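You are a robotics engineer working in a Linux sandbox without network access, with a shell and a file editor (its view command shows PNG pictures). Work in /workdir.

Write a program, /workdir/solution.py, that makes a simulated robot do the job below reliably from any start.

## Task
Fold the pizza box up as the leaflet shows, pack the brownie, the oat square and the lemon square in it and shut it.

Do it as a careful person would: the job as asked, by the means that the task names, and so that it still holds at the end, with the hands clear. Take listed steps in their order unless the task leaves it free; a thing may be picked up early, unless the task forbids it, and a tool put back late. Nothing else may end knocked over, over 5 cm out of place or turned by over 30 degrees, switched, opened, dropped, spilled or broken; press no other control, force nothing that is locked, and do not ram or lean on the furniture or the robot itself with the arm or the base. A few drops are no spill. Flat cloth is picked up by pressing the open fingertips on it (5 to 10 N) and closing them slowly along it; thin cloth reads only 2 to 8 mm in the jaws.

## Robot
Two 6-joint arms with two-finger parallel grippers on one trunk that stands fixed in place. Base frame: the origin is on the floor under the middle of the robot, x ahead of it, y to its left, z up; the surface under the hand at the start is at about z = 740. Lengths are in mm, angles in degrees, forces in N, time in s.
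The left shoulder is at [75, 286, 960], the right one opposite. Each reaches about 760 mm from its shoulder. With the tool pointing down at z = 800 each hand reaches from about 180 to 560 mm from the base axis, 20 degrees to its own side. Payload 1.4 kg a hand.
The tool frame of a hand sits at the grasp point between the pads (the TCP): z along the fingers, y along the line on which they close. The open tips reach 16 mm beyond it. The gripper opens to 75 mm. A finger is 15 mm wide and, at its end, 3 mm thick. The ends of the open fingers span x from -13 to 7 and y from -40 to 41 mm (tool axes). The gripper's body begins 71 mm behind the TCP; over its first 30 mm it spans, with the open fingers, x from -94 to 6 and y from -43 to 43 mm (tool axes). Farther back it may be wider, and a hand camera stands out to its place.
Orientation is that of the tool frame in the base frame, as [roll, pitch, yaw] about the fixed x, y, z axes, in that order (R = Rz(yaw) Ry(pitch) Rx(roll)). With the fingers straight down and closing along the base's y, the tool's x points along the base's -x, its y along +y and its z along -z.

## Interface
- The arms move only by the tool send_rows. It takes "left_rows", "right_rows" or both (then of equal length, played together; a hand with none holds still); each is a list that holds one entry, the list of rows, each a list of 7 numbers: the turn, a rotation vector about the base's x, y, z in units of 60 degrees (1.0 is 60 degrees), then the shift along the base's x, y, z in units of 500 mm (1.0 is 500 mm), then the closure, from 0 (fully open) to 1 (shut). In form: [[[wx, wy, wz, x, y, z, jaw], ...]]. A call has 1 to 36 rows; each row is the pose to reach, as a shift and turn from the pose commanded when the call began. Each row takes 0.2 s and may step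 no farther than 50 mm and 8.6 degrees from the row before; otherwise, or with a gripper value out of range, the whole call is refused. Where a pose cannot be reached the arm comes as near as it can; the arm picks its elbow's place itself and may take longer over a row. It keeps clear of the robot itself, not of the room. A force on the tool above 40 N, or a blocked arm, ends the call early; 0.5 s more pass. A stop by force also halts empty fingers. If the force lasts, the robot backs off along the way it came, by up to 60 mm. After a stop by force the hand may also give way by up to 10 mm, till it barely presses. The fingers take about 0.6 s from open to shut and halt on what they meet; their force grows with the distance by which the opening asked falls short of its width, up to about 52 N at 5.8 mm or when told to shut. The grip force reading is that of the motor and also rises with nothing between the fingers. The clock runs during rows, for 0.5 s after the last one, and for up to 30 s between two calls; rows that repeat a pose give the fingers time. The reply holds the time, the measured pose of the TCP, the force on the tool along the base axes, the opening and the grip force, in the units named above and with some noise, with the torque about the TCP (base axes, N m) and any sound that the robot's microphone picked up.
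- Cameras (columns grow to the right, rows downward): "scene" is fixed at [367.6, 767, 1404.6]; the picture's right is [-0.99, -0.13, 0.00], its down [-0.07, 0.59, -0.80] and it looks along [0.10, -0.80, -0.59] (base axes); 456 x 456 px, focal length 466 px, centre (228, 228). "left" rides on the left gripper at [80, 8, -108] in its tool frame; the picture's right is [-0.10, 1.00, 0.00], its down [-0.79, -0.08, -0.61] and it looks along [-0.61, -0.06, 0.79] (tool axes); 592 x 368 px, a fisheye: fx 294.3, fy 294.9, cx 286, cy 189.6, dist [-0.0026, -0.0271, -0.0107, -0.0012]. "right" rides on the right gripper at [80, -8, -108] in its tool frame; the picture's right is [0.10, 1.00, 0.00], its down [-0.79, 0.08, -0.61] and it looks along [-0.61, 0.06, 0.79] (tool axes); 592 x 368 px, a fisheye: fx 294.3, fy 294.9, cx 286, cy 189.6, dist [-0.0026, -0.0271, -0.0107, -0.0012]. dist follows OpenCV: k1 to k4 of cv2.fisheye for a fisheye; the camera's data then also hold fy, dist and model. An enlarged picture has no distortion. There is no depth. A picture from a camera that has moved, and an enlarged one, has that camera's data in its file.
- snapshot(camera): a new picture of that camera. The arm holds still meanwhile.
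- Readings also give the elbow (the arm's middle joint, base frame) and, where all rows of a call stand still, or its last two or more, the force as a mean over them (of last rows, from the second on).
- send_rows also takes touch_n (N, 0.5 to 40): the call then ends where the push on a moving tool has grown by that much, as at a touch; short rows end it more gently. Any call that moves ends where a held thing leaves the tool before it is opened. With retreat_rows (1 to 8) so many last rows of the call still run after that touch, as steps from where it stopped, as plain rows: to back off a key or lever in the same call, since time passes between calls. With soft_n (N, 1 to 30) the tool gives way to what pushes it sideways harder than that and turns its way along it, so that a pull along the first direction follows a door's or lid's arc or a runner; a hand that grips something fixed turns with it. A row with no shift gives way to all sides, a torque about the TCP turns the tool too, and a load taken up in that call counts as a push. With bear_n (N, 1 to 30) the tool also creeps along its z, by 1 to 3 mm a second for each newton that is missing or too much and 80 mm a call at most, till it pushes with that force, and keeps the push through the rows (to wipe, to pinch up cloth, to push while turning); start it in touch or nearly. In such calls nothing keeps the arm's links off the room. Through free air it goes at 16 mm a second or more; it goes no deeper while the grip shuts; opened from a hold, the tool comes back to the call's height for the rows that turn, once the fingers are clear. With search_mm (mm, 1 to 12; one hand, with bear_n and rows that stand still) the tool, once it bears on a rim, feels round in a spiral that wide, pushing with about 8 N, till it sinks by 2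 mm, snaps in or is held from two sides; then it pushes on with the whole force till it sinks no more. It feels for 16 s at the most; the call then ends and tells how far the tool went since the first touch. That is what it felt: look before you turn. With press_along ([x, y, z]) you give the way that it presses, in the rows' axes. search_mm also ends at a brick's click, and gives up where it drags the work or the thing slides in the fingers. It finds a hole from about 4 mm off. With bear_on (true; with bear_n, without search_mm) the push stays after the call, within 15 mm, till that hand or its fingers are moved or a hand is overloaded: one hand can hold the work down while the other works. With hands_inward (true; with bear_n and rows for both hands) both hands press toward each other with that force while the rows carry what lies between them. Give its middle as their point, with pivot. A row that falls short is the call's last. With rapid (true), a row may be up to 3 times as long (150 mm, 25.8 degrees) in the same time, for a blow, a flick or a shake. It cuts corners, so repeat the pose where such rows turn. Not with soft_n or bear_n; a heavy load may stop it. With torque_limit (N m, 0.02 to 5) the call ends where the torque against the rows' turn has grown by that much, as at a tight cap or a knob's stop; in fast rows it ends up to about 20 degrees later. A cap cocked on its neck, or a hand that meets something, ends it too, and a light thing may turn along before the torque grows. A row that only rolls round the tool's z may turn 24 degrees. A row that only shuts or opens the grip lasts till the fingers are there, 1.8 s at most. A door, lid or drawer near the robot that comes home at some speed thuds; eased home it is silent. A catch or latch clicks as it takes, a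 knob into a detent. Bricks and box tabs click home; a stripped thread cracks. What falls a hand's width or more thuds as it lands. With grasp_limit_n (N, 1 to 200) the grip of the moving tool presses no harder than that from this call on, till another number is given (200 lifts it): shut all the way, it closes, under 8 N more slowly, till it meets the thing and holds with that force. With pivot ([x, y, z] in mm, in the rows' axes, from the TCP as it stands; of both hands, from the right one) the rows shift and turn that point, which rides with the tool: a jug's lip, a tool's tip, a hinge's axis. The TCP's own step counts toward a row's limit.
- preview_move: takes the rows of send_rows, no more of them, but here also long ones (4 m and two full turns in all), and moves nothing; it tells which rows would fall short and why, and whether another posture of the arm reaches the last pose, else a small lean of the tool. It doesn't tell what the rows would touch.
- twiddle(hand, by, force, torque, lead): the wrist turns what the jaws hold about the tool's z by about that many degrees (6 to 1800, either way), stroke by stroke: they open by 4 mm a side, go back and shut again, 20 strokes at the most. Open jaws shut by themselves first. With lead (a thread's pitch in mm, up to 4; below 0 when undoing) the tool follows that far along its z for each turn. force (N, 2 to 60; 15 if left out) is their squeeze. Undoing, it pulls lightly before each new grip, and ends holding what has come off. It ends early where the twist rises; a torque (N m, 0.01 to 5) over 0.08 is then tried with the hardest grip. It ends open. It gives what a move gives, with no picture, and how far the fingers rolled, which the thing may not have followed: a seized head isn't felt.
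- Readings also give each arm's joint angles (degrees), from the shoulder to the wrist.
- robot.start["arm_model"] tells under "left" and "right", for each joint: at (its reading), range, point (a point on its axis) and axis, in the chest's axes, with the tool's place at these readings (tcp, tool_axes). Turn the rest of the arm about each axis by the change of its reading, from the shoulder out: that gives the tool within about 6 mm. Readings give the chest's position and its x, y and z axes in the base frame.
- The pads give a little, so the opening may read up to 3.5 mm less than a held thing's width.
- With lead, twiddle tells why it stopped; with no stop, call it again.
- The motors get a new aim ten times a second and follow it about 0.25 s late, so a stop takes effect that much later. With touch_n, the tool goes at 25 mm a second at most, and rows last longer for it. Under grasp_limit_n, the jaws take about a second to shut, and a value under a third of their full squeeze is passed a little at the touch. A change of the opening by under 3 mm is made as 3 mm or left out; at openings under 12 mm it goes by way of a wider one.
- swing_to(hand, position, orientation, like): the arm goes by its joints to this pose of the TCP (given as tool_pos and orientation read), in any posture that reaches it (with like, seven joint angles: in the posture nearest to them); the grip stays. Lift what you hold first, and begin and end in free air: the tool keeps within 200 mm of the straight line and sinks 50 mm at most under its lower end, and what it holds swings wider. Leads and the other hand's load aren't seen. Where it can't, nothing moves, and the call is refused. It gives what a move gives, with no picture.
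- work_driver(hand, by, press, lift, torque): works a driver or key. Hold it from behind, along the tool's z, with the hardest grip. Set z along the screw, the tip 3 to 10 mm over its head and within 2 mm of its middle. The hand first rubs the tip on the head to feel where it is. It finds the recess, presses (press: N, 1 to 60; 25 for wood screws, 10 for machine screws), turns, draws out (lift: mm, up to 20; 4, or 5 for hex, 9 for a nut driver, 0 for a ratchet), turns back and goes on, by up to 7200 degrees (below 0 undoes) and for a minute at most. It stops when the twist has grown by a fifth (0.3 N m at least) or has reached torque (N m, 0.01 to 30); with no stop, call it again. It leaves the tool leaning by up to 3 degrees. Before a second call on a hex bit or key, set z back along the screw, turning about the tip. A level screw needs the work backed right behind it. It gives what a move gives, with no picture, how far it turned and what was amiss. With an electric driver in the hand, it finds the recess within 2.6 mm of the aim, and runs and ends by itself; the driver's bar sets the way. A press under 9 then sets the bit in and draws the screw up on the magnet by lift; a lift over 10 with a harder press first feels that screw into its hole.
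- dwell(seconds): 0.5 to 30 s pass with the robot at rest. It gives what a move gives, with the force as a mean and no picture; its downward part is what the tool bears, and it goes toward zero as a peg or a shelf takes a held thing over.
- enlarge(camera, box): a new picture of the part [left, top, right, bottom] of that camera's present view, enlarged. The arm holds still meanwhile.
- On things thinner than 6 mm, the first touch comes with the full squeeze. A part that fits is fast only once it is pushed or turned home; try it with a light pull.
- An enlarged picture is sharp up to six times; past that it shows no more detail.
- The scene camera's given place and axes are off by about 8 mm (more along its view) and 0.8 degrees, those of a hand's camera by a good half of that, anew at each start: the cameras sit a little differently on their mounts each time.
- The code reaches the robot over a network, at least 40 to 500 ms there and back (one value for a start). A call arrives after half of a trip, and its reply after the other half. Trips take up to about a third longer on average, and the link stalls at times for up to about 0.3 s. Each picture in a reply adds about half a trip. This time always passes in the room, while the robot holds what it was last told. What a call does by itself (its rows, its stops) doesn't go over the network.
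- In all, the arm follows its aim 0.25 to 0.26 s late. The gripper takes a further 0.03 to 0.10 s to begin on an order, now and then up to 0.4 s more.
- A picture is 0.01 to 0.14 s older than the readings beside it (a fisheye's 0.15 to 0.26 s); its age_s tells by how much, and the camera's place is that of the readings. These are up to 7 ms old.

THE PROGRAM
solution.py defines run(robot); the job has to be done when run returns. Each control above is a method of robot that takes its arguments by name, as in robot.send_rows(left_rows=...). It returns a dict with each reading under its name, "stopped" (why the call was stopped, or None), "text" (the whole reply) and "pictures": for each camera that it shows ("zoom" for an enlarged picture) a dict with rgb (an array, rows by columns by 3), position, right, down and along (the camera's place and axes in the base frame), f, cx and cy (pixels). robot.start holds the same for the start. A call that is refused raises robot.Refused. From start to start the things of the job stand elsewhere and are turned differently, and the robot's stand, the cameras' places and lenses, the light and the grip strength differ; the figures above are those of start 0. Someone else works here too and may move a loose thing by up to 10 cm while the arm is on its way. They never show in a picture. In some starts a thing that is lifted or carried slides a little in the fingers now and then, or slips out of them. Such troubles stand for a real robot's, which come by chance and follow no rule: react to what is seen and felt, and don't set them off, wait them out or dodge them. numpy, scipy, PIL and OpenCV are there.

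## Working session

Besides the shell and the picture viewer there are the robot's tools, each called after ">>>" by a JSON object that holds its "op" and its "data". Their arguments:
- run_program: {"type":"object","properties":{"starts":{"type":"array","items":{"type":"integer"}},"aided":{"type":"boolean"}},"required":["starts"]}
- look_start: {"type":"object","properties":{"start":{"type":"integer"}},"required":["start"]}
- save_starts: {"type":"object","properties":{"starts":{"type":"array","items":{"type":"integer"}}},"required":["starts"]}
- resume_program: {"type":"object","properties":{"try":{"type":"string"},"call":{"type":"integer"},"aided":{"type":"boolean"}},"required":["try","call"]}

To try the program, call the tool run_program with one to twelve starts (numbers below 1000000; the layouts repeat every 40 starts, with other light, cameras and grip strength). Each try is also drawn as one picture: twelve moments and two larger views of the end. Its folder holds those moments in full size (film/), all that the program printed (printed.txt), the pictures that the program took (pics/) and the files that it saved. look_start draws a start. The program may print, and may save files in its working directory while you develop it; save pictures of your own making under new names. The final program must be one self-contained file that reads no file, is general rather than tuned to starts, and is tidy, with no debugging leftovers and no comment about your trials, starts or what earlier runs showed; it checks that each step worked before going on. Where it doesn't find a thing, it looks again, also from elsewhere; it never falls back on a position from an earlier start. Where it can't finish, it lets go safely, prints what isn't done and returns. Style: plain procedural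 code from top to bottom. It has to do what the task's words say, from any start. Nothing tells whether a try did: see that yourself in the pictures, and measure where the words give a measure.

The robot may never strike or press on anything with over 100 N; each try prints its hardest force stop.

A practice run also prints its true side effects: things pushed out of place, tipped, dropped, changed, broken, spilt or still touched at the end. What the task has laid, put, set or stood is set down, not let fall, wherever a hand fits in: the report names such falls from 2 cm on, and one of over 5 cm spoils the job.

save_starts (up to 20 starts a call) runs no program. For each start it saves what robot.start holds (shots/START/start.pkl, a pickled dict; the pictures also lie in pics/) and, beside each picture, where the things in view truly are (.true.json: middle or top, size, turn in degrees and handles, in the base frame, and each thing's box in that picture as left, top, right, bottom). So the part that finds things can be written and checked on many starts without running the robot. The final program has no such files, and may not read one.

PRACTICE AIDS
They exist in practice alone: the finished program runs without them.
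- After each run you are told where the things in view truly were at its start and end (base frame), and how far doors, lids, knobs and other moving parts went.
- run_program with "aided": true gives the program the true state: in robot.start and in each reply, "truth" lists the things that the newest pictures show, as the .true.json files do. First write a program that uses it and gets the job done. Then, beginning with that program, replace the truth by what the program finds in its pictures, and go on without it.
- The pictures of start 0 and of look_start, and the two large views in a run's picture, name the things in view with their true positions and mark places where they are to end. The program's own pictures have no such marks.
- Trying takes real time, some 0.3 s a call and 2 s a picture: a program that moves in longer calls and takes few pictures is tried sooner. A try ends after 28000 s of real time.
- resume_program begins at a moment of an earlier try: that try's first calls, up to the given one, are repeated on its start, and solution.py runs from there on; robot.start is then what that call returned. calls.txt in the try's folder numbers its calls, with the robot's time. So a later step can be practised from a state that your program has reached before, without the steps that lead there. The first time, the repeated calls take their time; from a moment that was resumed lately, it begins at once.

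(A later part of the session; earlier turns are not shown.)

>>> {"op": "run_program", "data": {"starts": [24,39,34,36,2,8,13,17,30,21], "aided": true}}

```text
start 24: the program ran to its end; ended at 577 s after 217 calls; force stops 0; side effects: none; picture: runs/070_start24/film.png
truly, at the start (base frame, mm): pizza box middle [378.0, 63.0, 741.0], turned -122.0 degrees; brownie middle [414.0, -251.0, 761.0], turned 76.0 degrees; pizza box inside top [380.0, 62.0, 743.0], turned -122.0 degrees; oat square middle [329.0, -223.0, 761.0], turned 66.0 degrees; lemon square middle [243.0, -195.0, 761.0], turned 75.0 degrees; pizza box right front ear middle [234.0, 36.0, 741.0], turned to -0.0 degrees (shut 90.0, open 0.0); pizza box front wall middle [289.0, 120.0, 741.0], turned to -0.0 degrees (shut 90.0, open 0.0); pizza box wall top middle [266.0, 134.0, 741.0], turned to -0.0 degrees (shut 90.0, open 0.0); pizza box inner wall middle [244.0, 148.0, 741.0], turned to 0.0 degrees (shut 90.0, open 0.0); pizza box right side middle [324.0, -21.0, 741.0], turned to -0.0 degrees (shut 90.0, open 0.0); serving board middle [329.0, -223.0, 746.0], turned 72.0 degrees; pizza box left front ear middle [341.0, 205.0, 741.0], turned to -0.0 degrees (shut 90.0, open 0.0); pizza box right back ear middle [413.0, -77.0, 741.0], turned to 0.0 degrees (shut 90.0, open 0.0); carbon cartridge middle [289.0, 295.0, 790.0], turned -90.0 degrees; pizza box left side middle [432.0, 148.0, 741.0], turned to -0.0 degrees (shut 90.0, open 0.0); pizza box back wall middle [467.0, 7.0, 741.0], turned to -0.0 degrees (shut 90.0, open 0.0)
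truly, at the end (base frame, mm): pizza box middle [362.0, 53.0, 742.0], turned -115.0 degrees; brownie middle [414.0, -251.0, 761.0], turned 76.0 degrees; pizza box inside top [363.0, 52.0, 743.0], turned -115.0 degrees; oat square middle [329.0, -223.0, 761.0], turned 66.0 degrees; lemon square middle [243.0, -195.0, 761.0], turned 75.0 degrees; pizza box left front ear middle [296.0, 168.0, 765.0], turned to 4.2 degrees (shut 90.0, open 0.0); pizza box left side middle [395.0, 125.0, 765.0], turned to 83.8 degrees (shut 90.0, open 0.0); pizza box front wall middle [266.0, 97.0, 742.0], turned to -0.0 degrees (shut 90.0, open 0.0); pizza box right side middle [328.0, -20.0, 765.0], turned to 80.9 degrees (shut 90.0, open 0.0); pizza box right front ear middle [230.0, 22.0, 764.0], turned to -5.4 degrees (shut 90.0, open 0.0); pizza box wall top middle [242.0, 108.0, 742.0], turned to 1.0 degrees (shut 90.0, open 0.0); pizza box inner wall middle [217.0, 119.0, 743.0], turned to 1.3 degrees (shut 90.0, open 0.0); carbon cartridge middle [289.0, 295.0, 790.0], turned -90.0 degrees; pizza box left back ear middle [491.0, 84.0, 765.0], turned to -6.0 degrees (shut 90.0, open 0.0); seal ring middle [249.0, 443.0, 762.0], turned -90.0 degrees; pizza box back wall middle [457.0, 9.0, 742.0], turned to 0.2 degrees (shut 90.0, open 0.0)
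truly, parts that move: pizza box right front ear turns from 90 (shut) to 0 (open) degrees: -0 at the start, -20.3 to 0.6 on the way, -5.4 at the end; pizza box front wall turns from 90 (shut) to 0 (open) degrees: -0 at the start, -9.8 to 0.3 on the way, -0 at the end; pizza box wall top turns from 90 (shut) to 0 (open) degrees: -0 at the start, -0.1 to 2.9 on the way, 1 at the end; pizza box inner wall turns from 90 (shut) to 0 (open) degrees: 0 at the start, 0 to 4.7 on the way, 1.3 at the end; pizza box right side turns from 90 (shut) to 0 (open) degrees: -0 at the start, -0 to 145.6 on the way, 80.9 at the end; pizza box left front ear turns from 90 (shut) to 0 (open) degrees: -0 at the start, -21.3 to 16.5 on the way, 4.2 at the end; pizza box right back ear turns from 90 (shut) to 0 (open) degrees: 0 at the start, -20.6 to 0.6 on the way, -7.2 at the end; pizza box left side turns from 90 (shut) to 0 (open) degrees: -0 at the start, -0 to 146 on the way, 83.8 at the end

start 39: the program ran to its end; ended at 1680 s after 662 calls; force stops 1, the hardest at 40 N; side effects: none; picture: runs/070_start39/film.png
truly, at the start (base frame, mm): pizza box middle [373.0, 243.0, 741.0], turned -79.0 degrees; brownie middle [371.0, -44.0, 761.0], turned -87.0 degrees; pizza box inside top [375.0, 243.0, 743.0], turned -79.0 degrees; oat square middle [461.0, -45.0, 761.0], turned -97.0 degrees; lemon square middle [551.0, -46.0, 761.0], turned -88.0 degrees; blue tray middle [364.0, -438.0, 755.0], turned -90.0 degrees; pizza box front wall middle [270.0, 223.0, 741.0], turned to -0.0 degrees (shut 90.0, open 0.0); pizza box right side middle [392.0, 145.0, 741.0], turned to -0.0 degrees (shut 90.0, open 0.0); pizza box right front ear middle [287.0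, 124.0, 741.0], turned to -0.0 degrees (shut 90.0, open 0.0); pizza box wall top middle [244.0, 218.0, 741.0], turned to -0.0 degrees (shut 90.0, open 0.0); pizza box inner wall middle [218.0, 213.0, 741.0], turned to 0.0 degrees (shut 90.0, open 0.0); pizza box left side middle [354.0, 341.0, 741.0], turned to -0.0 degrees (shut 90.0, open 0.0); soap dispenser middle [494.0, -615.0, 789.0], turned -90.0 degrees; pizza box left front ear middle [249.0, 321.0, 741.0], turned to -0.0 degrees (shut 90.0, open 0.0); pizza box back wall middle [477.0, 263.0, 741.0], turned to -0.0 degrees (shut 90.0, open 0.0); pizza box right back ear middle [495.0, 165.0, 741.0], turned to 0.0 degrees (shut 90.0, open 0.0)
truly, at the end (base frame, mm): pizza box middle [357.0, 163.0, 741.0], turned -89.0 degrees; brownie middle [325.0, 166.0, 752.0], turned -90.0 degrees; carbon cartridge middle [339.0, 445.0, 790.0], turned -90.0 degrees; mineral cartridge middle [424.0, 445.0, 790.0], turned -90.0 degrees; blue tray middle [364.0, -438.0, 755.0], turned -90.0 degrees; seal board middle [299.0, 685.0, 750.0], turned -90.0 degrees; sediment cartridge middle [509.0, 445.0, 790.0], turned -90.0 degrees; pizza box left lid wing middle [357.0, 235.0, 774.0], turned to 87.7 degrees (shut 90.0, open 0.0); pizza box left side middle [356.0, 239.0, 765.0], turned to 89.7 degrees (shut 90.0, open 0.0); filter base middle [460.0, 685.0, 774.0], turned -90.0 degrees; pizza box lid flap middle [268.0, 161.0, 789.0], turned to 21.8 degrees (shut 90.0, open 0.0); pizza box wall top middle [278.0, 161.0, 789.0], turned to 88.2 degrees (shut 90.0, open 0.0); pizza box front wall middle [275.0, 161.0, 765.0], turned to 89.4 degrees (shut 90.0, open 0.0); pizza box lid middle [362.0, 163.0, 792.0], turned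 to 87.9 degrees (shut 90.0, open 0.0); gooseneck spout middle [601.0, 445.0, 841.0], turned -90.0 degrees; sponge rack middle [264.0, -650.0, 769.0], turned -87.0 degrees
truly, parts that move: pizza box front wall turns from 90 (shut) to 0 (open) degrees: -0 at the start, -12.5 to 109.5 on the way, 89.4 at the end; pizza box right side turns from 90 (shut) to 0 (open) degrees: -0 at the start, -0 to 145.8 on the way, 89.1 at the end; pizza box right front ear turns from 90 (shut) to 0 (open) degrees: -0 at the start, -20.3 to 159.7 on the way, 89.6 at the end; pizza box wall top turns from 90 (shut) to 0 (open) degrees: -0 at the start, -0.1 to 91.2 on the way, 88.2 at the end; pizza box inner wall turns from 90 (shut) to 0 (open) degrees: 0 at the start, 0 to 110.3 on the way, 90.9 at the end; pizza box left side turns from 90 (shut) to 0 (open) degrees: -0 at the start, -0 to 147.1 on the way, 89.7 at the end; pizza box left front ear turns from 90 (shut) to 0 (open) degrees: -0 at the start, -22.3 to 166.8 on the way, 89.6 at the end; pizza box back wall turns from 90 (shut) to 0 (open) degrees: -0 at the start, -1.6 to 89.3 on the way, 89.3 at the end

start 34: the program ran to its end; ended at 1275 s after 514 calls; force stops 2, the hardest at 40 N; side effects: none; picture: runs/070_start34/film.png
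truly, at the start (base frame, mm): pizza box middle [347.0, 99.0, 741.0], turned -90.0 degrees; brownie middle [446.0, -125.0, 761.0], turned 171.0 degrees; pizza box inside top [348.0, 99.0, 743.0], turned -90.0 degrees; oat square middle [426.0, -213.0, 761.0], turned 161.0 degrees; lemon square middle [407.0, -301.0, 761.0], turned 170.0 degrees; pizza box right front ear middle [239.0, -1.0, 741.0], turned to -0.0 degrees (shut 90.0, open 0.0); pizza box front wall middle [241.0, 99.0, 741.0], turned to -0.0 degrees (shut 90.0, open 0.0); pizza box wall top middle [215.0, 99.0, 741.0], turned to -0.0 degrees (shut 90.0, open 0.0); pizza box right side middle [347.0, -2.0, 741.0], turned to 0.0 degrees (shut 90.0, open 0.0); pizza box inner wall middle [188.0, 99.0, 741.0], turned to -0.0 degrees (shut 90.0, open 0.0); pizza box left front ear middle [239.0, 199.0, 741.0], turned to -0.0 degrees (shut 90.0, open 0.0); pizza box left side middle [347.0, 199.0, 741.0], turned to 0.0 degrees (shut 90.0, open 0.0); pizza box right back ear middle [451.0, -1.0, 741.0], turned to 0.0 degrees (shut 90.0, open 0.0); pizza box back wall middle [452.0, 99.0, 741.0], turned to -0.0 degrees (shut 90.0, open 0.0); serving board middle [426.0, -213.0, 746.0], turned 167.0 degrees; pizza box left back ear middle [451.0, 199.0, 741.0], turned to 0.0 degrees (shut 90.0, open 0.0)
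truly, at the end (base frame, mm): pizza box inside top [372.0, 115.0, 743.0], turned -93.0 degrees; carbon cartridge middle [389.0, 345.0, 790.0], turned -90.0 degrees; seal ring middle [349.0, 493.0, 762.0], turned -90.0 degrees; seal ring middle [349.0, 585.0, 762.0], turned -90.0 degrees; seal board middle [349.0, 585.0, 750.0], turned -90.0 degrees; mineral cartridge middle [474.0, 345.0, 790.0], turned -90.0 degrees; serving board middle [426.0, -213.0, 746.0], turned 167.0 degrees; pizza box left side middle [375.0, 192.0, 765.0], turned to 89.5 degrees (shut 90.0, open 0.0); pizza box left lid wing middle [377.0, 188.0, 766.0], turned to 87.7 degrees (shut 90.0, open 0.0); seal ring middle [349.0, 677.0, 762.0], turned -90.0 degrees; blue tray middle [414.0, -538.0, 755.0], turned -90.0 degrees; pizza box wall top middle [292.0, 120.0, 789.0], turned to 82.9 degrees (shut 90.0, open 0.0); sediment cartridge middle [559.0, 345.0, 790.0], turned -90.0 degrees; filter base middle [510.0, 585.0, 774.0], turned -90.0 degrees; pizza box front wall middle [289.0, 120.0, 765.0], turned to 89.4 degrees (shut 90.0, open 0.0); pizza box inner wall middle [296.0, 120.0, 766.0], turned to 96.1 degrees (shut 90.0, open 0.0)
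truly, parts that move: pizza box right front ear turns from 90 (shut) to 0 (open) degrees: -0 at the start, -20.1 to 162.1 on the way, 89.6 at the end; pizza box front wall turns from 90 (shut) to 0 (open) degrees: -0 at the start, -10.5 to 90.5 on the way, 89.4 at the end; pizza box wall top turns from 90 (shut) to 0 (open) degrees: -0 at the start, -1 to 87.1 on the way, 82.9 at the end; pizza box right side turns from 90 (shut) to 0 (open) degrees: 0 at the start, 0 to 146.1 on the way, 89.5 at the end; pizza box inner wall turns from 90 (shut) to 0 (open) degrees: -0 at the start, -0 to 110.3 on the way, 96.1 at the end; pizza box left front ear turns from 90 (shut) to 0 (open) degrees: -0 at the start, -19.1 to 164.7 on the way, 89.6 at the end; pizza box left side turns from 90 (shut) to 0 (open) degrees: 0 at the start, 0 to 145.8 on the way, 89.5 at the end; pizza box right back ear turns from 90 (shut) to 0 (open) degrees: 0 at the start, -20.3 to 159.6 on the way, 90 at the end

start 36: the program ran to its end; ended at 1574 s after 618 calls; force stops 1, the hardest at 40 N; side effects: none; picture: runs/070_start36/film.png
truly, at the start (base frame, mm): pizza box middle [371.0, 230.0, 741.0], turned -98.0 degrees; brownie middle [592.0, -175.0, 761.0], turned 42.0 degrees; pizza box inside top [373.0, 230.0, 743.0], turned -98.0 degrees; oat square middle [536.0, -104.0, 761.0], turned 32.0 degrees; lemon square middle [481.0, -33.0, 761.0], turned 41.0 degrees; blue tray middle [364.0, -438.0, 755.0], turned -90.0 degrees; pizza box right front ear middle [251.0, 146.0, 741.0], turned to -0.0 degrees (shut 90.0, open 0.0); pizza box right side middle [357.0, 131.0, 741.0], turned to -0.0 degrees (shut 90.0, open 0.0); pizza box front wall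 middle [267.0, 245.0, 741.0], turned to -0.0 degrees (shut 90.0, open 0.0); pizza box wall top middle [240.0, 249.0, 741.0], turned to -0.0 degrees (shut 90.0, open 0.0); pizza box inner wall middle [214.0, 252.0, 741.0], turned to 0.0 degrees (shut 90.0, open 0.0); sponge rack middle [264.0, -650.0, 769.0], turned -87.0 degrees; pizza box left front ear middle [279.0, 344.0, 741.0], turned to -0.0 degrees (shut 90.0, open 0.0); pizza box right back ear middle [461.0, 117.0, 741.0], turned to 0.0 degrees (shut 90.0, open 0.0); pizza box left side middle [385.0, 329.0, 741.0], turned to -0.0 degrees (shut 90.0, open 0.0); pizza box back wall middle [475.0, 215.0, 741.0], turned to -0.0 degrees (shut 90.0, open 0.0)
truly, at the end (base frame, mm): pizza box inside top [357.0, 155.0, 743.0], turned -86.0 degrees; carbon cartridge middle [339.0, 445.0, 790.0], turned -90.0 degrees; mineral cartridge middle [424.0, 445.0, 790.0], turned -90.0 degrees; seal ring middle [299.0, 593.0, 762.0], turned -90.0 degrees; blue tray middle [364.0, -438.0, 755.0], turned -90.0 degrees; seal ring middle [299.0, 685.0, 762.0], turned -90.0 degrees; sediment cartridge middle [509.0, 445.0, 790.0], turned -90.0 degrees; seal board middle [299.0, 685.0, 750.0], turned -90.0 degrees; pizza box left side middle [349.0, 231.0, 765.0], turned to 89.5 degrees (shut 90.0, open 0.0); filter base middle [460.0, 685.0, 774.0], turned -90.0 degrees; pizza box wall top middle [277.0, 148.0, 789.0], turned to 84.7 degrees (shut 90.0, open 0.0); seal ring middle [299.0, 777.0, 762.0], turned -90.0 degrees; pizza box lid middle [360.0, 155.0, 785.0], turned to 92.4 degrees (shut 90.0, open 0.0); pizza box inner wall middle [280.0, 149.0, 766.0], turned to 94.4 degrees (shut 90.0, open 0.0); pizza box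 front wall middle [273.0, 148.0, 765.0], turned to 89.4 degrees (shut 90.0, open 0.0); gooseneck spout middle [600.0, 445.0, 841.0], turned -90.0 degrees
truly, parts that move: pizza box right front ear turns from 90 (shut) to 0 (open) degrees: -0 at the start, -26.8 to 161 on the way, 89.6 at the end; pizza box right side turns from 90 (shut) to 0 (open) degrees: -0 at the start, -0 to 148.5 on the way, 89.5 at the end; pizza box front wall turns from 90 (shut) to 0 (open) degrees: -0 at the start, -11 to 90.5 on the way, 89.4 at the end; pizza box wall top turns from 90 (shut) to 0 (open) degrees: -0 at the start, -0.1 to 88.7 on the way, 84.7 at the end; pizza box inner wall turns from 90 (shut) to 0 (open) degrees: 0 at the start, 0 to 110 on the way, 94.4 at the end; pizza box left front ear turns from 90 (shut) to 0 (open) degrees: -0 at the start, -23.8 to 164.5 on the way, 89.6 at the end; pizza box right back ear turns from 90 (shut) to 0 (open) degrees: 0 at the start, -27.1 to 161.8 on the way, 90 at the end; pizza box left side turns from 90 (shut) to 0 (open) degrees: -0 at the start, -0 to 147.6 on the way, 89.5 at the end

start 2: the program ran to its end; ended at 1410 s after 518 calls; force stops 0; side effects: none; picture: runs/070_start2/film.png
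truly, at the start (base frame, mm): pizza box middle [385.0, 136.0, 741.0], turned -58.0 degrees; brownie middle [510.0, -57.0, 761.0], turned -149.0 degrees; pizza box inside top [386.0, 137.0, 743.0], turned -58.0 degrees; oat square middle [551.0, -138.0, 761.0], turned -159.0 degrees; lemon square middle [593.0, -218.0, 761.0], turned -150.0 degrees; pizza box front wall middle [295.0, 81.0, 741.0], turned to -0.0 degrees (shut 90.0, open 0.0); pizza box wall top middle [272.0, 67.0, 741.0], turned to -0.0 degrees (shut 90.0, open 0.0); pizza box inner wall middle [250.0, 53.0, 741.0], turned to -0.0 degrees (shut 90.0, open 0.0); pizza box left front ear middle [241.0, 165.0, 741.0], turned to -0.0 degrees (shut 90.0, open 0.0); blue tray middle [414.0, -488.0, 755.0], turned -90.0 degrees; pizza box right front ear middle [346.0, -5.0, 741.0], turned to -0.0 degrees (shut 90.0, open 0.0); pizza box left side middle [333.0, 222.0, 741.0], turned to -0.0 degrees (shut 90.0, open 0.0); pizza box right side middle [437.0, 51.0, 741.0], turned to -0.0 degrees (shut 90.0, open 0.0); sponge rack middle [314.0, -700.0, 769.0], turned -87.0 degrees; pizza box back wall middle [475.0, 192.0, 741.0], turned to -0.0 degrees (shut 90.0, open 0.0); pizza box left back ear middle [422.0, 276.0, 741.0], turned to 0.0 degrees (shut 90.0, open 0.0)
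truly, at the end (base frame, mm): pizza box middle [245.0, 151.0, 742.0], turned -90.0 degrees; brownie middle [511.0, -60.0, 761.0], turned -149.0 degrees; pizza box inside top [246.0, 151.0, 743.0], turned -90.0 degrees; oat square middle [552.0, -140.0, 761.0], turned -159.0 degrees; lemon square middle [593.0, -220.0, 761.0], turned -150.0 degrees; pizza box right lid wing middle [453.0, 60.0, 742.0], turned to 0.2 degrees (shut 90.0, open 0.0); pizza box right back ear middle [325.0, 100.0, 766.0], turned to 85.1 degrees (shut 90.0, open 0.0); pizza box lid middle [450.0, 150.0, 741.0], turned to 0.1 degrees (shut 90.0, open 0.0); pizza box lid flap middle [522.0, 150.0, 760.0], turned to 103.1 degrees (shut 90.0, open 0.0); pizza box back wall middle [350.0, 151.0, 742.0], turned to -0.1 degrees (shut 90.0, open 0.0); pizza box right side middle [244.0, 74.0, 765.0], turned to 88.8 degrees (shut 90.0, open 0.0); pizza box left back ear middle [325.0, 201.0, 766.0], turned to 86.1 degrees (shut 90.0, open 0.0); serving board middle [553.0, -141.0, 746.0], turned -153.0 degrees; pizza box left lid wing middle [453.0, 240.0, 742.0], turned to 0.3 degrees (shut 90.0, open 0.0); pizza box left side middle [245.0, 228.0, 765.0], turned to 88.8 degrees (shut 90.0, open 0.0); pizza box wall top middle [166.0, 151.0, 789.0], turned to 79.9 degrees (shut 90.0, open 0.0)
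truly, parts that move: pizza box front wall turns from 90 (shut) to 0 (open) degrees: -0 at the start, -8.1 to 91.9 on the way, 89.5 at the end; pizza box wall top turns from 90 (shut) to 0 (open) degrees: -0 at the start, -0.1 to 96.8 on the way, 79.9 at the end; pizza box inner wall turns from 90 (shut) to 0 (open) degrees: -0 at the start, -0.1 to 110.8 on the way, 99.1 at the end; pizza box left front ear turns from 90 (shut) to 0 (open) degrees: -0 at the start, -14.3 to 163.8 on the way, 89.6 at the end; pizza box right front ear turns from 90 (shut) to 0 (open) degrees: -0 at the start, -9 to 164.3 on the way, 89.6 at the end; pizza box left side turns from 90 (shut) to 0 (open) degrees: -0 at the start, -0 to 140.8 on the way, 88.8 at the end; pizza box right side turns from 90 (shut) to 0 (open) degrees: -0 at the start, -0 to 140.3 on the way, 88.8 at the end; pizza box back wall turns from 90 (shut) to 0 (open) degrees: -0 at the start, -1.7 to 2 on the way, -0.1 at the end

start 8: the program ran to its end; ended at 1761 s after 632 calls; force stops 0; side effects: none; picture: runs/070_start8/film.png
truly, at the start (base frame, mm): pizza box middle [405.0, 111.0, 741.0], turned -84.0 degrees; brownie middle [446.0, -175.0, 761.0], turned -52.0 degrees; pizza box inside top [407.0, 111.0, 743.0], turned -84.0 degrees; oat square middle [521.0, -125.0, 761.0], turned -62.0 degrees; lemon square middle [596.0, -75.0, 761.0], turned -53.0 degrees; pizza box front wall middle [300.0, 100.0, 741.0], turned to -0.0 degrees (shut 90.0, open 0.0); pizza box wall top middle [274.0, 97.0, 741.0], turned to -0.0 degrees (shut 90.0, open 0.0); pizza box left front ear middle [288.0, 199.0, 741.0], turned to -0.0 degrees (shut 90.0, open 0.0); pizza box inner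 wall middle [247.0, 94.0, 741.0], turned to -0.0 degrees (shut 90.0, open 0.0); pizza box left side middle [394.0, 211.0, 741.0], turned to -0.0 degrees (shut 90.0, open 0.0); pizza box right front ear middle [309.0, 0.0, 741.0], turned to -0.0 degrees (shut 90.0, open 0.0); pizza box right side middle [416.0, 11.0, 741.0], turned to -0.0 degrees (shut 90.0, open 0.0); blue tray middle [414.0, -488.0, 755.0], turned -90.0 degrees; pizza box back wall middle [510.0, 122.0, 741.0], turned to -0.0 degrees (shut 90.0, open 0.0); pizza box left back ear middle [498.0, 222.0, 741.0], turned to 0.0 degrees (shut 90.0, open 0.0); carbon cartridge middle [389.0, 395.0, 790.0], turned -90.0 degrees
truly, at the end (base frame, mm): pizza box middle [193.0, 173.0, 741.0], turned -85.0 degrees; brownie middle [446.0, -175.0, 761.0], turned -52.0 degrees; pizza box inside top [195.0, 173.0, 743.0], turned -85.0 degrees; oat square middle [521.0, -125.0, 761.0], turned -62.0 degrees; lemon square middle [596.0, -75.0, 761.0], turned -53.0 degrees; pizza box right lid wing middle [409.0, 102.0, 742.0], turned to 0.2 degrees (shut 90.0, open 0.0); pizza box lid flap middle [469.0, 198.0, 760.0], turned to 103.1 degrees (shut 90.0, open 0.0); pizza box right back ear middle [278.0, 130.0, 766.0], turned to 84.9 degrees (shut 90.0, open 0.0); pizza box lid middle [398.0, 192.0, 742.0], turned to 0.2 degrees (shut 90.0, open 0.0); pizza box back wall middle [298.0, 183.0, 742.0], turned to -0.5 degrees (shut 90.0, open 0.0); pizza box left back ear middle [269.0, 231.0, 766.0], turned to 84.5 degrees (shut 90.0, open 0.0); pizza box left lid wing middle [393.0, 282.0, 742.0], turned to 0.2 degrees (shut 90.0, open 0.0); pizza box right side middle [200.0, 96.0, 765.0], turned to 88.6 degrees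 (shut 90.0, open 0.0); pizza box left side middle [186.0, 250.0, 765.0], turned to 88.6 degrees (shut 90.0, open 0.0); carbon cartridge middle [389.0, 395.0, 790.0], turned -90.0 degrees; mineral cartridge middle [474.0, 395.0, 790.0], turned -90.0 degrees
truly, parts that move: pizza box front wall turns from 90 (shut) to 0 (open) degrees: -0 at the start, -11 to 91.9 on the way, 89.5 at the end; pizza box wall top turns from 90 (shut) to 0 (open) degrees: -0 at the start, -0 to 88.6 on the way, 77.8 at the end; pizza box left front ear turns from 90 (shut) to 0 (open) degrees: -0 at the start, -17.2 to 164.4 on the way, 89.6 at the end; pizza box inner wall turns from 90 (shut) to 0 (open) degrees: -0 at the start, -0 to 131.8 on the way, 101.1 at the end; pizza box left side turns from 90 (shut) to 0 (open) degrees: -0 at the start, -0 to 144 on the way, 88.6 at the end; pizza box right front ear turns from 90 (shut) to 0 (open) degrees: -0 at the start, -10.4 to 162 on the way, 89.6 at the end; pizza box right side turns from 90 (shut) to 0 (open) degrees: -0 at the start, -0 to 140.8 on the way, 88.6 at the end; pizza box back wall turns from 90 (shut) to 0 (open) degrees: -0 at the start, -1.5 to 2.6 on the way, -0.5 at the end

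start 13: the program ran to its end; ended at 1672 s after 664 calls; force stops 0; side effects: none; picture: runs/070_start13/film.png
truly, at the start (base frame, mm): pizza box middle [309.0, 126.0, 741.0], turned -96.0 degrees; brownie middle [392.0, -90.0, 761.0], turned 91.0 degrees; pizza box inside top [310.0, 126.0, 743.0], turned -96.0 degrees; oat square middle [302.0, -86.0, 761.0], turned 81.0 degrees; lemon square middle [212.0, -82.0, 761.0], turned 90.0 degrees; serving board middle [302.0, -86.0, 746.0], turned 87.0 degrees; pizza box right side middle [299.0, 27.0, 741.0], turned to -0.0 degrees (shut 90.0, open 0.0); pizza box front wall middle [204.0, 137.0, 741.0], turned to -0.0 degrees (shut 90.0, open 0.0); pizza box wall top middle [177.0, 139.0, 741.0], turned to -0.0 degrees (shut 90.0, open 0.0); pizza box right front ear middle [192.0, 37.0, 741.0], turned to -0.0 degrees (shut 90.0, open 0.0); pizza box right back ear middle [403.0, 16.0, 741.0], turned to 0.0 degrees (shut 90.0, open 0.0); pizza box inner wall middle [151.0, 142.0, 741.0], turned to 0.0 degrees (shut 90.0, open 0.0); pizza box left side middle [319.0, 226.0, 741.0], turned to -0.0 degrees (shut 90.0, open 0.0); pizza box left front ear middle [212.0, 236.0, 741.0], turned to -0.0 degrees (shut 90.0, open 0.0); pizza box back wall middle [413.0, 116.0, 741.0], turned to -0.0 degrees (shut 90.0, open 0.0); pizza box right lid wing middle [507.0, 16.0, 741.0], turned to 0.0 degrees (shut 90.0, open 0.0)
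truly, at the end (base frame, mm): pizza box middle [365.0, 161.0, 741.0], turned -90.0 degrees; brownie middle [389.0, 208.0, 752.0], turned 90.0 degrees; pizza box inside top [367.0, 161.0, 743.0], turned -90.0 degrees; oat square middle [336.0, 162.0, 752.0], turned 90.0 degrees; lemon square middle [212.0, -82.0, 761.0], turned 90.0 degrees; serving board middle [302.0, -86.0, 746.0], turned 87.0 degrees; pizza box right side middle [366.0, 84.0, 765.0], turned to 88.6 degrees (shut 90.0, open 0.0); pizza box wall top middle [287.0, 161.0, 789.0], turned to 76.4 degrees (shut 90.0, open 0.0); pizza box front wall middle [284.0, 161.0, 765.0], turned to 89.6 degrees (shut 90.0, open 0.0); blue tray middle [314.0, -438.0, 755.0], turned -90.0 degrees; pizza box inner wall middle [291.0, 161.0, 767.0], turned to 102.4 degrees (shut 90.0, open 0.0); pizza box right back ear middle [447.0, 111.0, 766.0], turned to 82.9 degrees (shut 90.0, open 0.0); pizza box right lid wing middle [538.0, 80.0, 830.0], turned to 57.1 degrees (shut 90.0, open 0.0); pizza box left side middle [365.0, 238.0, 765.0], turned to 88.5 degrees (shut 90.0, open 0.0); pizza box back wall middle [467.0, 161.0, 754.0], turned to 32.8 degrees (shut 90.0, open 0.0); pizza box left back ear middle [446.0, 212.0, 766.0], turned to 83.7 degrees (shut 90.0, open 0.0)
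truly, parts that move: pizza box right side turns from 90 (shut) to 0 (open) degrees: -0 at the start, -0 to 147 on the way, 88.6 at the end; pizza box front wall turns from 90 (shut) to 0 (open) degrees: -0 at the start, -11 to 90.5 on the way, 89.6 at the end; pizza box wall top turns from 90 (shut) to 0 (open) degrees: -0 at the start, -0.3 to 92.5 on the way, 76.4 at the end; pizza box right front ear turns from 90 (shut) to 0 (open) degrees: -0 at the start, -22.3 to 165.9 on the way, 89.6 at the end; pizza box right back ear turns from 90 (shut) to 0 (open) degrees: 0 at the start, -22.5 to 160.1 on the way, 82.9 at the end; pizza box inner wall turns from 90 (shut) to 0 (open) degrees: 0 at the start, 0 to 109.9 on the way, 102.4 at the end; pizza box left side turns from 90 (shut) to 0 (open) degrees: -0 at the start, -0 to 147.9 on the way, 88.5 at the end; pizza box left front ear turns from 90 (shut) to 0 (open) degrees: -0 at the start, -24.8 to 163.6 on the way, 89.7 at the end

start 17: the program ran to its end; ended at 1684 s after 657 calls; force stops 2, the hardest at 40 N; side effects: none; picture: runs/070_start17/film.png
truly, at the start (base frame, mm): pizza box middle [313.0, 240.0, 741.0], turned -108.0 degrees; brownie middle [542.0, -64.0, 761.0], turned 157.0 degrees; pizza box inside top [315.0, 239.0, 743.0], turned -108.0 degrees; oat square middle [501.0, -144.0, 761.0], turned 147.0 degrees; lemon square middle [460.0, -224.0, 761.0], turned 156.0 degrees; pizza box back wall middle [414.0, 208.0, 741.0], turned to -0.0 degrees (shut 90.0, open 0.0); pizza box right back ear middle [382.0, 113.0, 741.0], turned to 0.0 degrees (shut 90.0, open 0.0); pizza box right side middle [283.0, 145.0, 741.0], turned to -0.0 degrees (shut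 90.0, open 0.0); pizza box left back ear middle [444.0, 303.0, 741.0], turned to 0.0 degrees (shut 90.0, open 0.0); pizza box lid middle [509.0, 177.0, 741.0], turned to 0.0 degrees (shut 90.0, open 0.0); pizza box left side middle [344.0, 335.0, 741.0], turned to -0.0 degrees (shut 90.0, open 0.0); pizza box right lid wing middle [484.0, 90.0, 741.0], turned to 0.0 degrees (shut 90.0, open 0.0); pizza box left lid wing middle [539.0, 262.0, 741.0], turned to 0.0 degrees (shut 90.0, open 0.0); pizza box front wall middle [213.0, 272.0, 741.0], turned to -0.0 degrees (shut 90.0, open 0.0); mineral cartridge middle [374.0, 445.0, 790.0], turned -90.0 degrees; pizza box right front ear middle [181.0, 178.0, 741.0], turned to -0.0 degrees (shut 90.0, open 0.0)
truly, at the end (base frame, mm): pizza box middle [296.0, 216.0, 742.0], turned -73.0 degrees; brownie middle [542.0, -64.0, 761.0], turned 157.0 degrees; pizza box inside top [298.0, 216.0, 743.0], turned -73.0 degrees; lemon square middle [460.0, -224.0, 761.0], turned 156.0 degrees; pizza box right lid wing middle [522.0, 192.0, 742.0], turned to 0.2 degrees (shut 90.0, open 0.0); pizza box right back ear middle [392.0, 181.0, 774.0], turned to 84.0 degrees (shut 90.0, open 0.0); pizza box lid flap middle [561.0, 298.0, 760.0], turned to 103.1 degrees (shut 90.0, open 0.0); pizza box lid middle [492.0, 277.0, 741.0], turned to 0.0 degrees (shut 90.0, open 0.0); pizza box back wall middle [397.0, 247.0, 742.0], turned to -0.0 degrees (shut 90.0, open 0.0); pizza box right side middle [322.0, 134.0, 763.0], turned to 66.3 degrees (shut 90.0, open 0.0); pizza box left back ear middle [358.0, 292.0, 768.0], turned to 82.4 degrees (shut 90.0, open 0.0); blue tray middle [314.0, -438.0, 755.0], turned -90.0 degrees; pizza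 box left lid wing middle [468.0, 364.0, 742.0], turned to 0.3 degrees (shut 90.0, open 0.0); gooseneck spout middle [549.0, 447.0, 841.0], turned -86.0 degrees; sediment cartridge middle [459.0, 445.0, 790.0], turned -90.0 degrees; pizza box left side middle [273.0, 292.0, 765.0], turned to 81.7 degrees (shut 90.0, open 0.0)
truly, parts that move: pizza box back wall turns from 90 (shut) to 0 (open) degrees: -0 at the start, -1.7 to 1.4 on the way, -0 at the end; pizza box right back ear turns from 90 (shut) to 0 (open) degrees: 0 at the start, -12.2 to 164.1 on the way, 84 at the end; pizza box right side turns from 90 (shut) to 0 (open) degrees: -0 at the start, -0 to 141.8 on the way, 66.3 at the end; pizza box left back ear turns from 90 (shut) to 0 (open) degrees: 0 at the start, -22.5 to 160.8 on the way, 82.4 at the end; pizza box lid turns from 90 (shut) to 0 (open) degrees: 0 at the start, -1 to 0.3 on the way, 0 at the end; pizza box left side turns from 90 (shut) to 0 (open) degrees: -0 at the start, -0 to 146.3 on the way, 81.7 at the end; pizza box right lid wing turns from 90 (shut) to 0 (open) degrees: 0 at the start, 0 to 2 on the way, 0.2 at the end; pizza box left lid wing turns from 90 (shut) to 0 (open) degrees: 0 at the start, 0 to 0.3 on the way, 0.3 at the end

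start 30: the program ran to its end; ended at 654 s after 271 calls; force stops 1, the hardest at 40 N; side effects: none; picture: runs/070_start30/film.png
truly, at the start (base frame, mm): pizza box middle [335.0, 48.0, 741.0], turned -83.0 degrees; brownie middle [357.0, -258.0, 761.0], turned -50.0 degrees; pizza box inside top [336.0, 48.0, 743.0], turned -83.0 degrees; oat square middle [430.0, -205.0, 761.0], turned -60.0 degrees; lemon square middle [503.0, -152.0, 761.0], turned -51.0 degrees; pizza box front wall middle [230.0, 35.0, 741.0], turned to -0.0 degrees (shut 90.0, open 0.0); pizza box wall top middle [204.0, 32.0, 741.0], turned to -0.0 degrees (shut 90.0, open 0.0); pizza box right front ear middle [241.0, -65.0, 741.0], turned to -0.0 degrees (shut 90.0, open 0.0); pizza box inner wall middle [177.0, 28.0, 741.0], turned to 0.0 degrees (shut 90.0, open 0.0); pizza box right side middle [347.0, -51.0, 741.0], turned to -0.0 degrees (shut 90.0, open 0.0); pizza box left front ear middle [216.0, 134.0, 741.0], turned to -0.0 degrees (shut 90.0, open 0.0); pizza box left side middle [322.0, 147.0, 741.0], turned to -0.0 degrees (shut 90.0, open 0.0); serving board middle [430.0, -205.0, 746.0], turned -54.0 degrees; pizza box back wall middle [439.0, 61.0, 741.0], turned to -0.0 degrees (shut 90.0, open 0.0); pizza box right back ear middle [451.0, -38.0, 741.0], turned to 0.0 degrees (shut 90.0, open 0.0); pizza box left back ear middle [426.0, 160.0, 741.0], turned to 0.0 degrees (shut 90.0, open 0.0)
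truly, at the end (base frame, mm): pizza box middle [379.0, 146.0, 741.0], turned -85.0 degrees; brownie middle [359.0, -259.0, 761.0], turned -52.0 degrees; pizza box inside top [381.0, 146.0, 743.0], turned -85.0 degrees; oat square middle [434.0, -209.0, 761.0], turned -62.0 degrees; lemon square middle [508.0, -159.0, 761.0], turned -53.0 degrees; pizza box left front ear middle [266.0, 208.0, 766.0], turned to 13.6 degrees (shut 90.0, open 0.0); pizza box front wall middle [274.0, 137.0, 742.0], turned to 0.0 degrees (shut 90.0, open 0.0); pizza box wall top middle [247.0, 134.0, 742.0], turned to -0.1 degrees (shut 90.0, open 0.0); pizza box inner wall middle [221.0, 132.0, 742.0], turned to 1.3 degrees (shut 90.0, open 0.0); pizza box right front ear middle [280.0, 52.0, 764.0], turned to -5.2 degrees (shut 90.0, open 0.0); pizza box left side middle [372.0, 225.0, 765.0], turned to 83.8 degrees (shut 90.0, open 0.0); pizza box right side middle [386.0, 64.0, 765.0], turned to 76.4 degrees (shut 90.0, open 0.0); carbon cartridge middle [289.0, 345.0, 790.0], turned -90.0 degrees; seal ring middle [249.0, 493.0, 762.0], turned -90.0 degrees; mineral cartridge middle [374.0, 345.0, 790.0], turned -90.0 degrees; pizza box left back ear middle [475.0, 237.0, 764.0], turned to -7.0 degrees (shut 90.0, open 0.0)
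truly, parts that move: pizza box front wall turns from 90 (shut) to 0 (open) degrees: -0 at the start, -13.5 to 0.5 on the way, 0 at the end; pizza box wall top turns from 90 (shut) to 0 (open) degrees: -0 at the start, -0.2 to 7.6 on the way, -0.1 at the end; pizza box right front ear turns from 90 (shut) to 0 (open) degrees: -0 at the start, -19.8 to 0.3 on the way, -5.2 at the end; pizza box inner wall turns from 90 (shut) to 0 (open) degrees: 0 at the start, 0 to 5.6 on the way, 1.3 at the end; pizza box right side turns from 90 (shut) to 0 (open) degrees: -0 at the start, -0 to 145.8 on the way, 76.4 at the end; pizza box left front ear turns from 90 (shut) to 0 (open) degrees: -0 at the start, -22.5 to 30.9 on the way, 13.6 at the end; pizza box left side turns from 90 (shut) to 0 (open) degrees: -0 at the start, -0 to 147.2 on the way, 83.8 at the end; pizza box back wall turns from 90 (shut) to 0 (open) degrees: -0 at the start, -0 to 3.3 on the way, 0.1 at the end

start 21: the program ran to its end; ended at 83 s after 46 calls; force stops 0; side effects: none; picture: runs/070_start21/film.png
truly, at the start (base frame, mm): pizza box middle [422.0, 178.0, 741.0], turned -94.0 degrees; brownie middle [511.0, -44.0, 761.0], turned -166.0 degrees; pizza box inside top [424.0, 178.0, 743.0], turned -94.0 degrees; oat square middle [526.0, -132.0, 761.0], turned -176.0 degrees; lemon square middle [540.0, -221.0, 761.0], turned -167.0 degrees; blue tray middle [414.0, -488.0, 755.0], turned -90.0 degrees; sponge rack middle [314.0, -700.0, 769.0], turned -87.0 degrees; pizza box right front ear middle [309.0, 85.0, 741.0], turned to -0.0 degrees (shut 90.0, open 0.0); pizza box inner wall middle [264.0, 188.0, 741.0], turned to 0.0 degrees (shut 90.0,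 open 0.0); pizza box wall top middle [290.0, 187.0, 741.0], turned to -0.0 degrees (shut 90.0, open 0.0); pizza box front wall middle [317.0, 185.0, 741.0], turned to -0.0 degrees (shut 90.0, open 0.0); soap dispenser middle [544.0, -665.0, 789.0], turned -90.0 degrees; pizza box right side middle [416.0, 78.0, 741.0], turned to -0.0 degrees (shut 90.0, open 0.0); tidy base middle [424.0, -750.0, 754.0], turned -90.0 degrees; pizza box left front ear middle [321.0, 285.0, 741.0], turned to -0.0 degrees (shut 90.0, open 0.0); pizza box left side middle [429.0, 278.0, 741.0], turned to -0.0 degrees (shut 90.0, open 0.0)
truly, at the end (base frame, mm): pizza box middle [422.0, 178.0, 741.0], turned -94.0 degrees; brownie middle [511.0, -44.0, 761.0], turned -166.0 degrees; pizza box inside top [424.0, 178.0, 743.0], turned -94.0 degrees; oat square middle [526.0, -132.0, 761.0], turned -176.0 degrees; lemon square middle [540.0, -221.0, 761.0], turned -167.0 degrees; seal ring middle [349.0, 543.0, 762.0], turned -90.0 degrees; carbon cartridge middle [389.0, 395.0, 790.0], turned -90.0 degrees; serving board middle [526.0, -132.0, 746.0], turned -170.0 degrees; seal board middle [349.0, 635.0, 750.0], turned -90.0 degrees; mineral cartridge middle [474.0, 395.0, 790.0], turned -90.0 degrees; pizza box left front ear middle [321.0, 285.0, 741.0], turned to -0.0 degrees (shut 90.0, open 0.0); filter base middle [510.0, 635.0, 774.0], turned -90.0 degrees; pizza box right side middle [416.0, 78.0, 741.0], turned to -0.0 degrees (shut 90.0, open 0.0); blue tray middle [414.0, -488.0, 755.0], turned -90.0 degrees; pizza box left side middle [429.0, 278.0, 741.0], turned to -0.0 degrees (shut 90.0, open 0.0); pizza box right front ear middle [309.0, 85.0, 741.0], turned to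 -0.0 degrees (shut 90.0, open 0.0)
truly, parts that move: pizza box right front ear turns from 90 (shut) to 0 (open) degrees: -0 at the start, -0 to -0 on the way, -0 at the end; pizza box inner wall turns from 90 (shut) to 0 (open) degrees: 0 at the start, 0 to 0 on the way, 0 at the end; pizza box wall top turns from 90 (shut) to 0 (open) degrees: -0 at the start, -0 to -0 on the way, -0 at the end; pizza box front wall turns from 90 (shut) to 0 (open) degrees: -0 at the start, -0 to -0 on the way, -0 at the end; pizza box right side turns from 90 (shut) to 0 (open) degrees: -0 at the start, -0 to -0 on the way, -0 at the end; pizza box left front ear turns from 90 (shut) to 0 (open) degrees: -0 at the start, -0 to -0 on the way, -0 at the end; pizza box left side turns from 90 (shut) to 0 (open) degrees: -0 at the start, -0 to -0 on the way, -0 at the end; pizza box right back ear turns from 90 (shut) to 0 (open) degrees: 0 at the start, 0 to 0 on the way, 0 at the end
```

```bash
cd /workdir; python3 dev/sum2.py 070 2-4 | cut -c1-800; tail -8 runs/070_start21/out.txt | cut -c1-200
```

```text
[13] |2@139 D 146l {ls84,lfe3} 161l BAD.82d1,1,-1{ls81,lfe96/85} D 183r {rs84,rfe3} 197r {rs84,rfe6} 211r {rs84,rfe8} 225r {rs82,rfe87} 239l {ls85,lbe84} 252r {rs84,rbe83} |3@265 D 272l {fw18,wt1,iw1} D 286r {fw90,wt84/73,iw96/106} 302r BAD.83d1,3,-1{fw80/90,wt42/78,iw58/101} |4@319 D {wt84/78} 327l BAD.70d2,-2,-0{wt84/78,lf10/5} 337l {wt84/78,lf40} 359l {wt84/78,lf45} D {wt84/78} 373l {wt84/78,lf55} 380l {wt84/78,lf75} 387l {wt84/78,lf103} 396l {wt84/78,rlw5} 406l {wt84/78,rlw34} 424l {wt84/78,rlw57} 431l {wt84/78,llw36} 449l {wt84/78,llw58}
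[17] |2@153 153l {ls84,lfe1} 168l {ls84,lfe1,rs83/75} 182l BAD.24d7,53,-14{ls74/84,lfe98/1} D 204l {ls84,lfe45} D 227l(8) BAD.83d-1,0,-1{ls80,lfe92/86} 240r {rs82,rfe10} 255r {rs81,rfe86} 269l {ls84,lbe84} D D 297r 300!40N {rs81,rbe-1} 305r 308!40N {lfe84/67,rs81,rbe-1} 313r {rs82,rbe85} |3@325 D 332l(10) BAD.81d-2,2,-0{fw10/17,wt6/1,iw10/1,lfe66/74} D 346r 355!the inner wall is not down BAD.81d1,-0,-1{fw51,wt25/50,iw34/3,lfe72/86} 360r BAD.64d-0,-5,1{fw51,wt17/24,iw23/2,ls83/66,rs82/66} 381r 391!the inner wall is not down BAD.40d-19,3,-2{fw89/53,wt84/43,iw96/3,ls90/83,rs90/82} 396r 410!the inner wall is not down BAD.58d0,-0,-0{fw53,wt15/26,iw20/2,rs82/66,rfe86/77} D 425r 434!the inner wall is not down BAD.70d-3,4,-1{fw53,wt25/51,iw35/6,rs77/82,rfe78/86} 439r 455!the inner wall is not down
[2] |2@164 164l BAD.69d-2,4,-2{ls91/83,lfe5} 180l {ls83,lfe89,rs81/71} D 202r BAD.82d-0,-2,0{rs82,rfe98/69} 216r BAD.86d0,-2,0{rs81,rfe97/88} 228l {ls83,lbe87} D 249l {rs82,rbe86} |3@262 262l BAD.81d-1,-2,1{fw9/18,wt7/1,iw10/1} 270r 279!the inner wall is not down BAD.76d1,1,-0{fw51,wt21/55,iw32} D D D 306r clickclick |4@322 D 330l {lf0/5} 340l {lf66} 362l BAD.75d4,-3,1{lf88/103} 371l {rlw0} 381l {rlw0} 391l {rlw0} 401l {rlw0} 411l {rlw0} 421l {rlw0} 431l {rlw0} 441l {rlw0} 451l {rlw0} D 468l {rlw5/0} 478l {rlw0} 488l {rlw0} 498l {rlw0} 508l BAD.66d1,-3,-0{rlw5/0} <run_path>.Unfinished: the right lid wing does not stay folded 518 end t1410 cpu865
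[21]
[24] |2@146 146l {ls84,lfe3} 161l {ls84,lfe4} 175l {ls84,lfe4} 189l {ls84,lfe4} 203l {ls84,lfe4} <run_path>.Unfinished: the left front ear does not stay folded 217 end t577 cpu67
[30] |2@184 D 191l {ls84,lfe3} 206l BAD.24d-4,14,-7{ls94/84,lfe88/1,rs85/76} D 228l {ls84,lfe8} 243l {ls84,lfe8} 257l {ls84,lfe14} <run_path>.Unfinished: the left front ear does not stay folded 271 end t654 cpu67
[34] |2@127 127l {ls82,lfe5} 142l {ls82,lfe86} 156r {rs84,rfe7} 171r BAD.84d0,1,-0{rs83,rfe95/86} 185l 189!40N {ls82,lbe-6} 194l {ls82,lbe87} 206r {rs84,rbe84} |3@219 D 226l {fw18,wt1,iw0} D 240r clickclick |4@256 D 264l BAD.83d0,-0,-0{lf2/8} 274l {lf60} 296l {lf75} 303l {lf103} 312l {rlw4} 322l {rlw10} 332l {rlw44} 350l {rlw52} 357l {llw38} 375l {llw58}
[36] |2@145 145l {ls84,lfe20} D 168l BAD.87d0,-1,-1{ls83,lfe96/85} 183r {rs84,rfe4} 198r BAD.86d-2,2,0{rs83,rfe97/83} 212l {ls84,lbe85} D 233r {rs83,rbe84} |3@245 D 252l {fw18,wt1,iw1} 259r clickclick |4@275 D 283l {lf5} 293l {lf63} 315l {lf77} 322l BAD.84d1,1,0{lf88/103} 331l BAD.73d0,2,-0{rlw2/10} 341l {rlw40} 359l {rlw40} D 373l {rlw40} 380l {rlw40} 387l {rlw40} D 401l {rlw40} 408l {rlw41} D 422l {rlw41} 429l {rlw42} 436l {rlw42} D 450l {rlw43} 457l {rlw53} 464l {llw35} 482l {llw57}
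[39] |2@133 D 140l {ls84,lfe0} 155l {ls84,lfe8} 169l {ls84,lfe36,rs80/68} D 191l BAD.81d-0,-2,-0{ls82,lfe98/87} D 214r {rs81,rfe83} 228l {ls84,lbe89} D D 256r 257!the arm would meet the robot's body {rs81,rbe-5} 261r 262!the arm would meet the robot's body {rs81,rbe-5} 266r 267!the arm would meet the robot's body {rs81,rbe-5} 271r {rs80,rbe86} |3@283 D 290l {fw17,wt1,iw1} 297r 306!the inner wall is not down BAD.77d-0,-3,0{fw51,wt15,iw23/6} D 319r 328!the inner wall is not down BAD.28d-27,1,-2{fw76/63,wt55/15,iw75/6,ls80/67,rs77/64} D 341r 350!the inner wall is not down BAD.77d-1,-3,-0{fw63,wt19/33,iw27/6} 355r clickclick {wt84/90,iw96/89} |4@372 D {wt84/90,iw96/89} 380l {wt84/90,iw96/89,lf0/5} 390l {wt84/90,iw96/89,lf48} 412l {wt84/90,iw96/89,lf70} 419l {wt84/90,iw96/89,lf103} 428l BAD.71d
[8] |2@135 135l {ls83,lfe7} 150l {ls83,lfe87} 164r BAD.83d2,-3,-0{rs81,rfe95/85} 179l {ls83,lbe86} D 200r {rs82,rbe86} |3@212 212l {fw19,wt1,iw1} D 226r 235!the inner wall is not down BAD.73d4,1,-1{fw47/52,wt14/52,iw18/7} 240r 254!the inner wall is not down BAD.71d1,2,0{fw51,wt24,iw28/7,rs82/66,rfe85/74} 261r BAD.82d1,1,-0{fw52,wt21/39,iw29/75,rs75/84,rfe74/84} 278r BAD.79d2,1,-0{fw52,wt26/39,iw35/75} 295r clickclick {wt84/78} |4@312 D {wt84/78} 320l BAD.87d2,1,-1{wt84/78,lf9/4} 330l 348!stopped in row 25 (left hand): the arm was BAD.81d1,1,-1{wt84/78,lf45/39} 353l {wt84/78,lf65} 363l BAD.82d3,0,-0{wt84/78,lf95/103} 372l {wt84/78,rlw5/0} 382l {wt84/78,rlw0} 392l {wt84/78,rlw5/0} 402l {wt84/78,rlw0} 412l {wt84/78,rlw0} 422l {wt84/78,rlw0} 432l {wt84/78,rlw0} 442l {wt84/78,rlw0} 452l {wt84/7
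                                                      ~^^^^^^^^^^^^
  File "solution.py", line 1945, in _
    p=old(ideal,pl,*a);say(len(LOG),'planned',p[0] if isinstance(p[0],str) else 'both',f'score {sc[-1]:.0f} n{len(sc)} cpu{time.process_time()-t:.0f} t{S["reply"]["time"]:.0f}',fm(spot_of(S['place']))
  File "solution.py", line 1109, in arrange
    raise Unfinished('the arms do not reach the box')
<run_path>.Unfinished: the arms do not reach the box

46 end t82 cpu27 422,178,-94 
```

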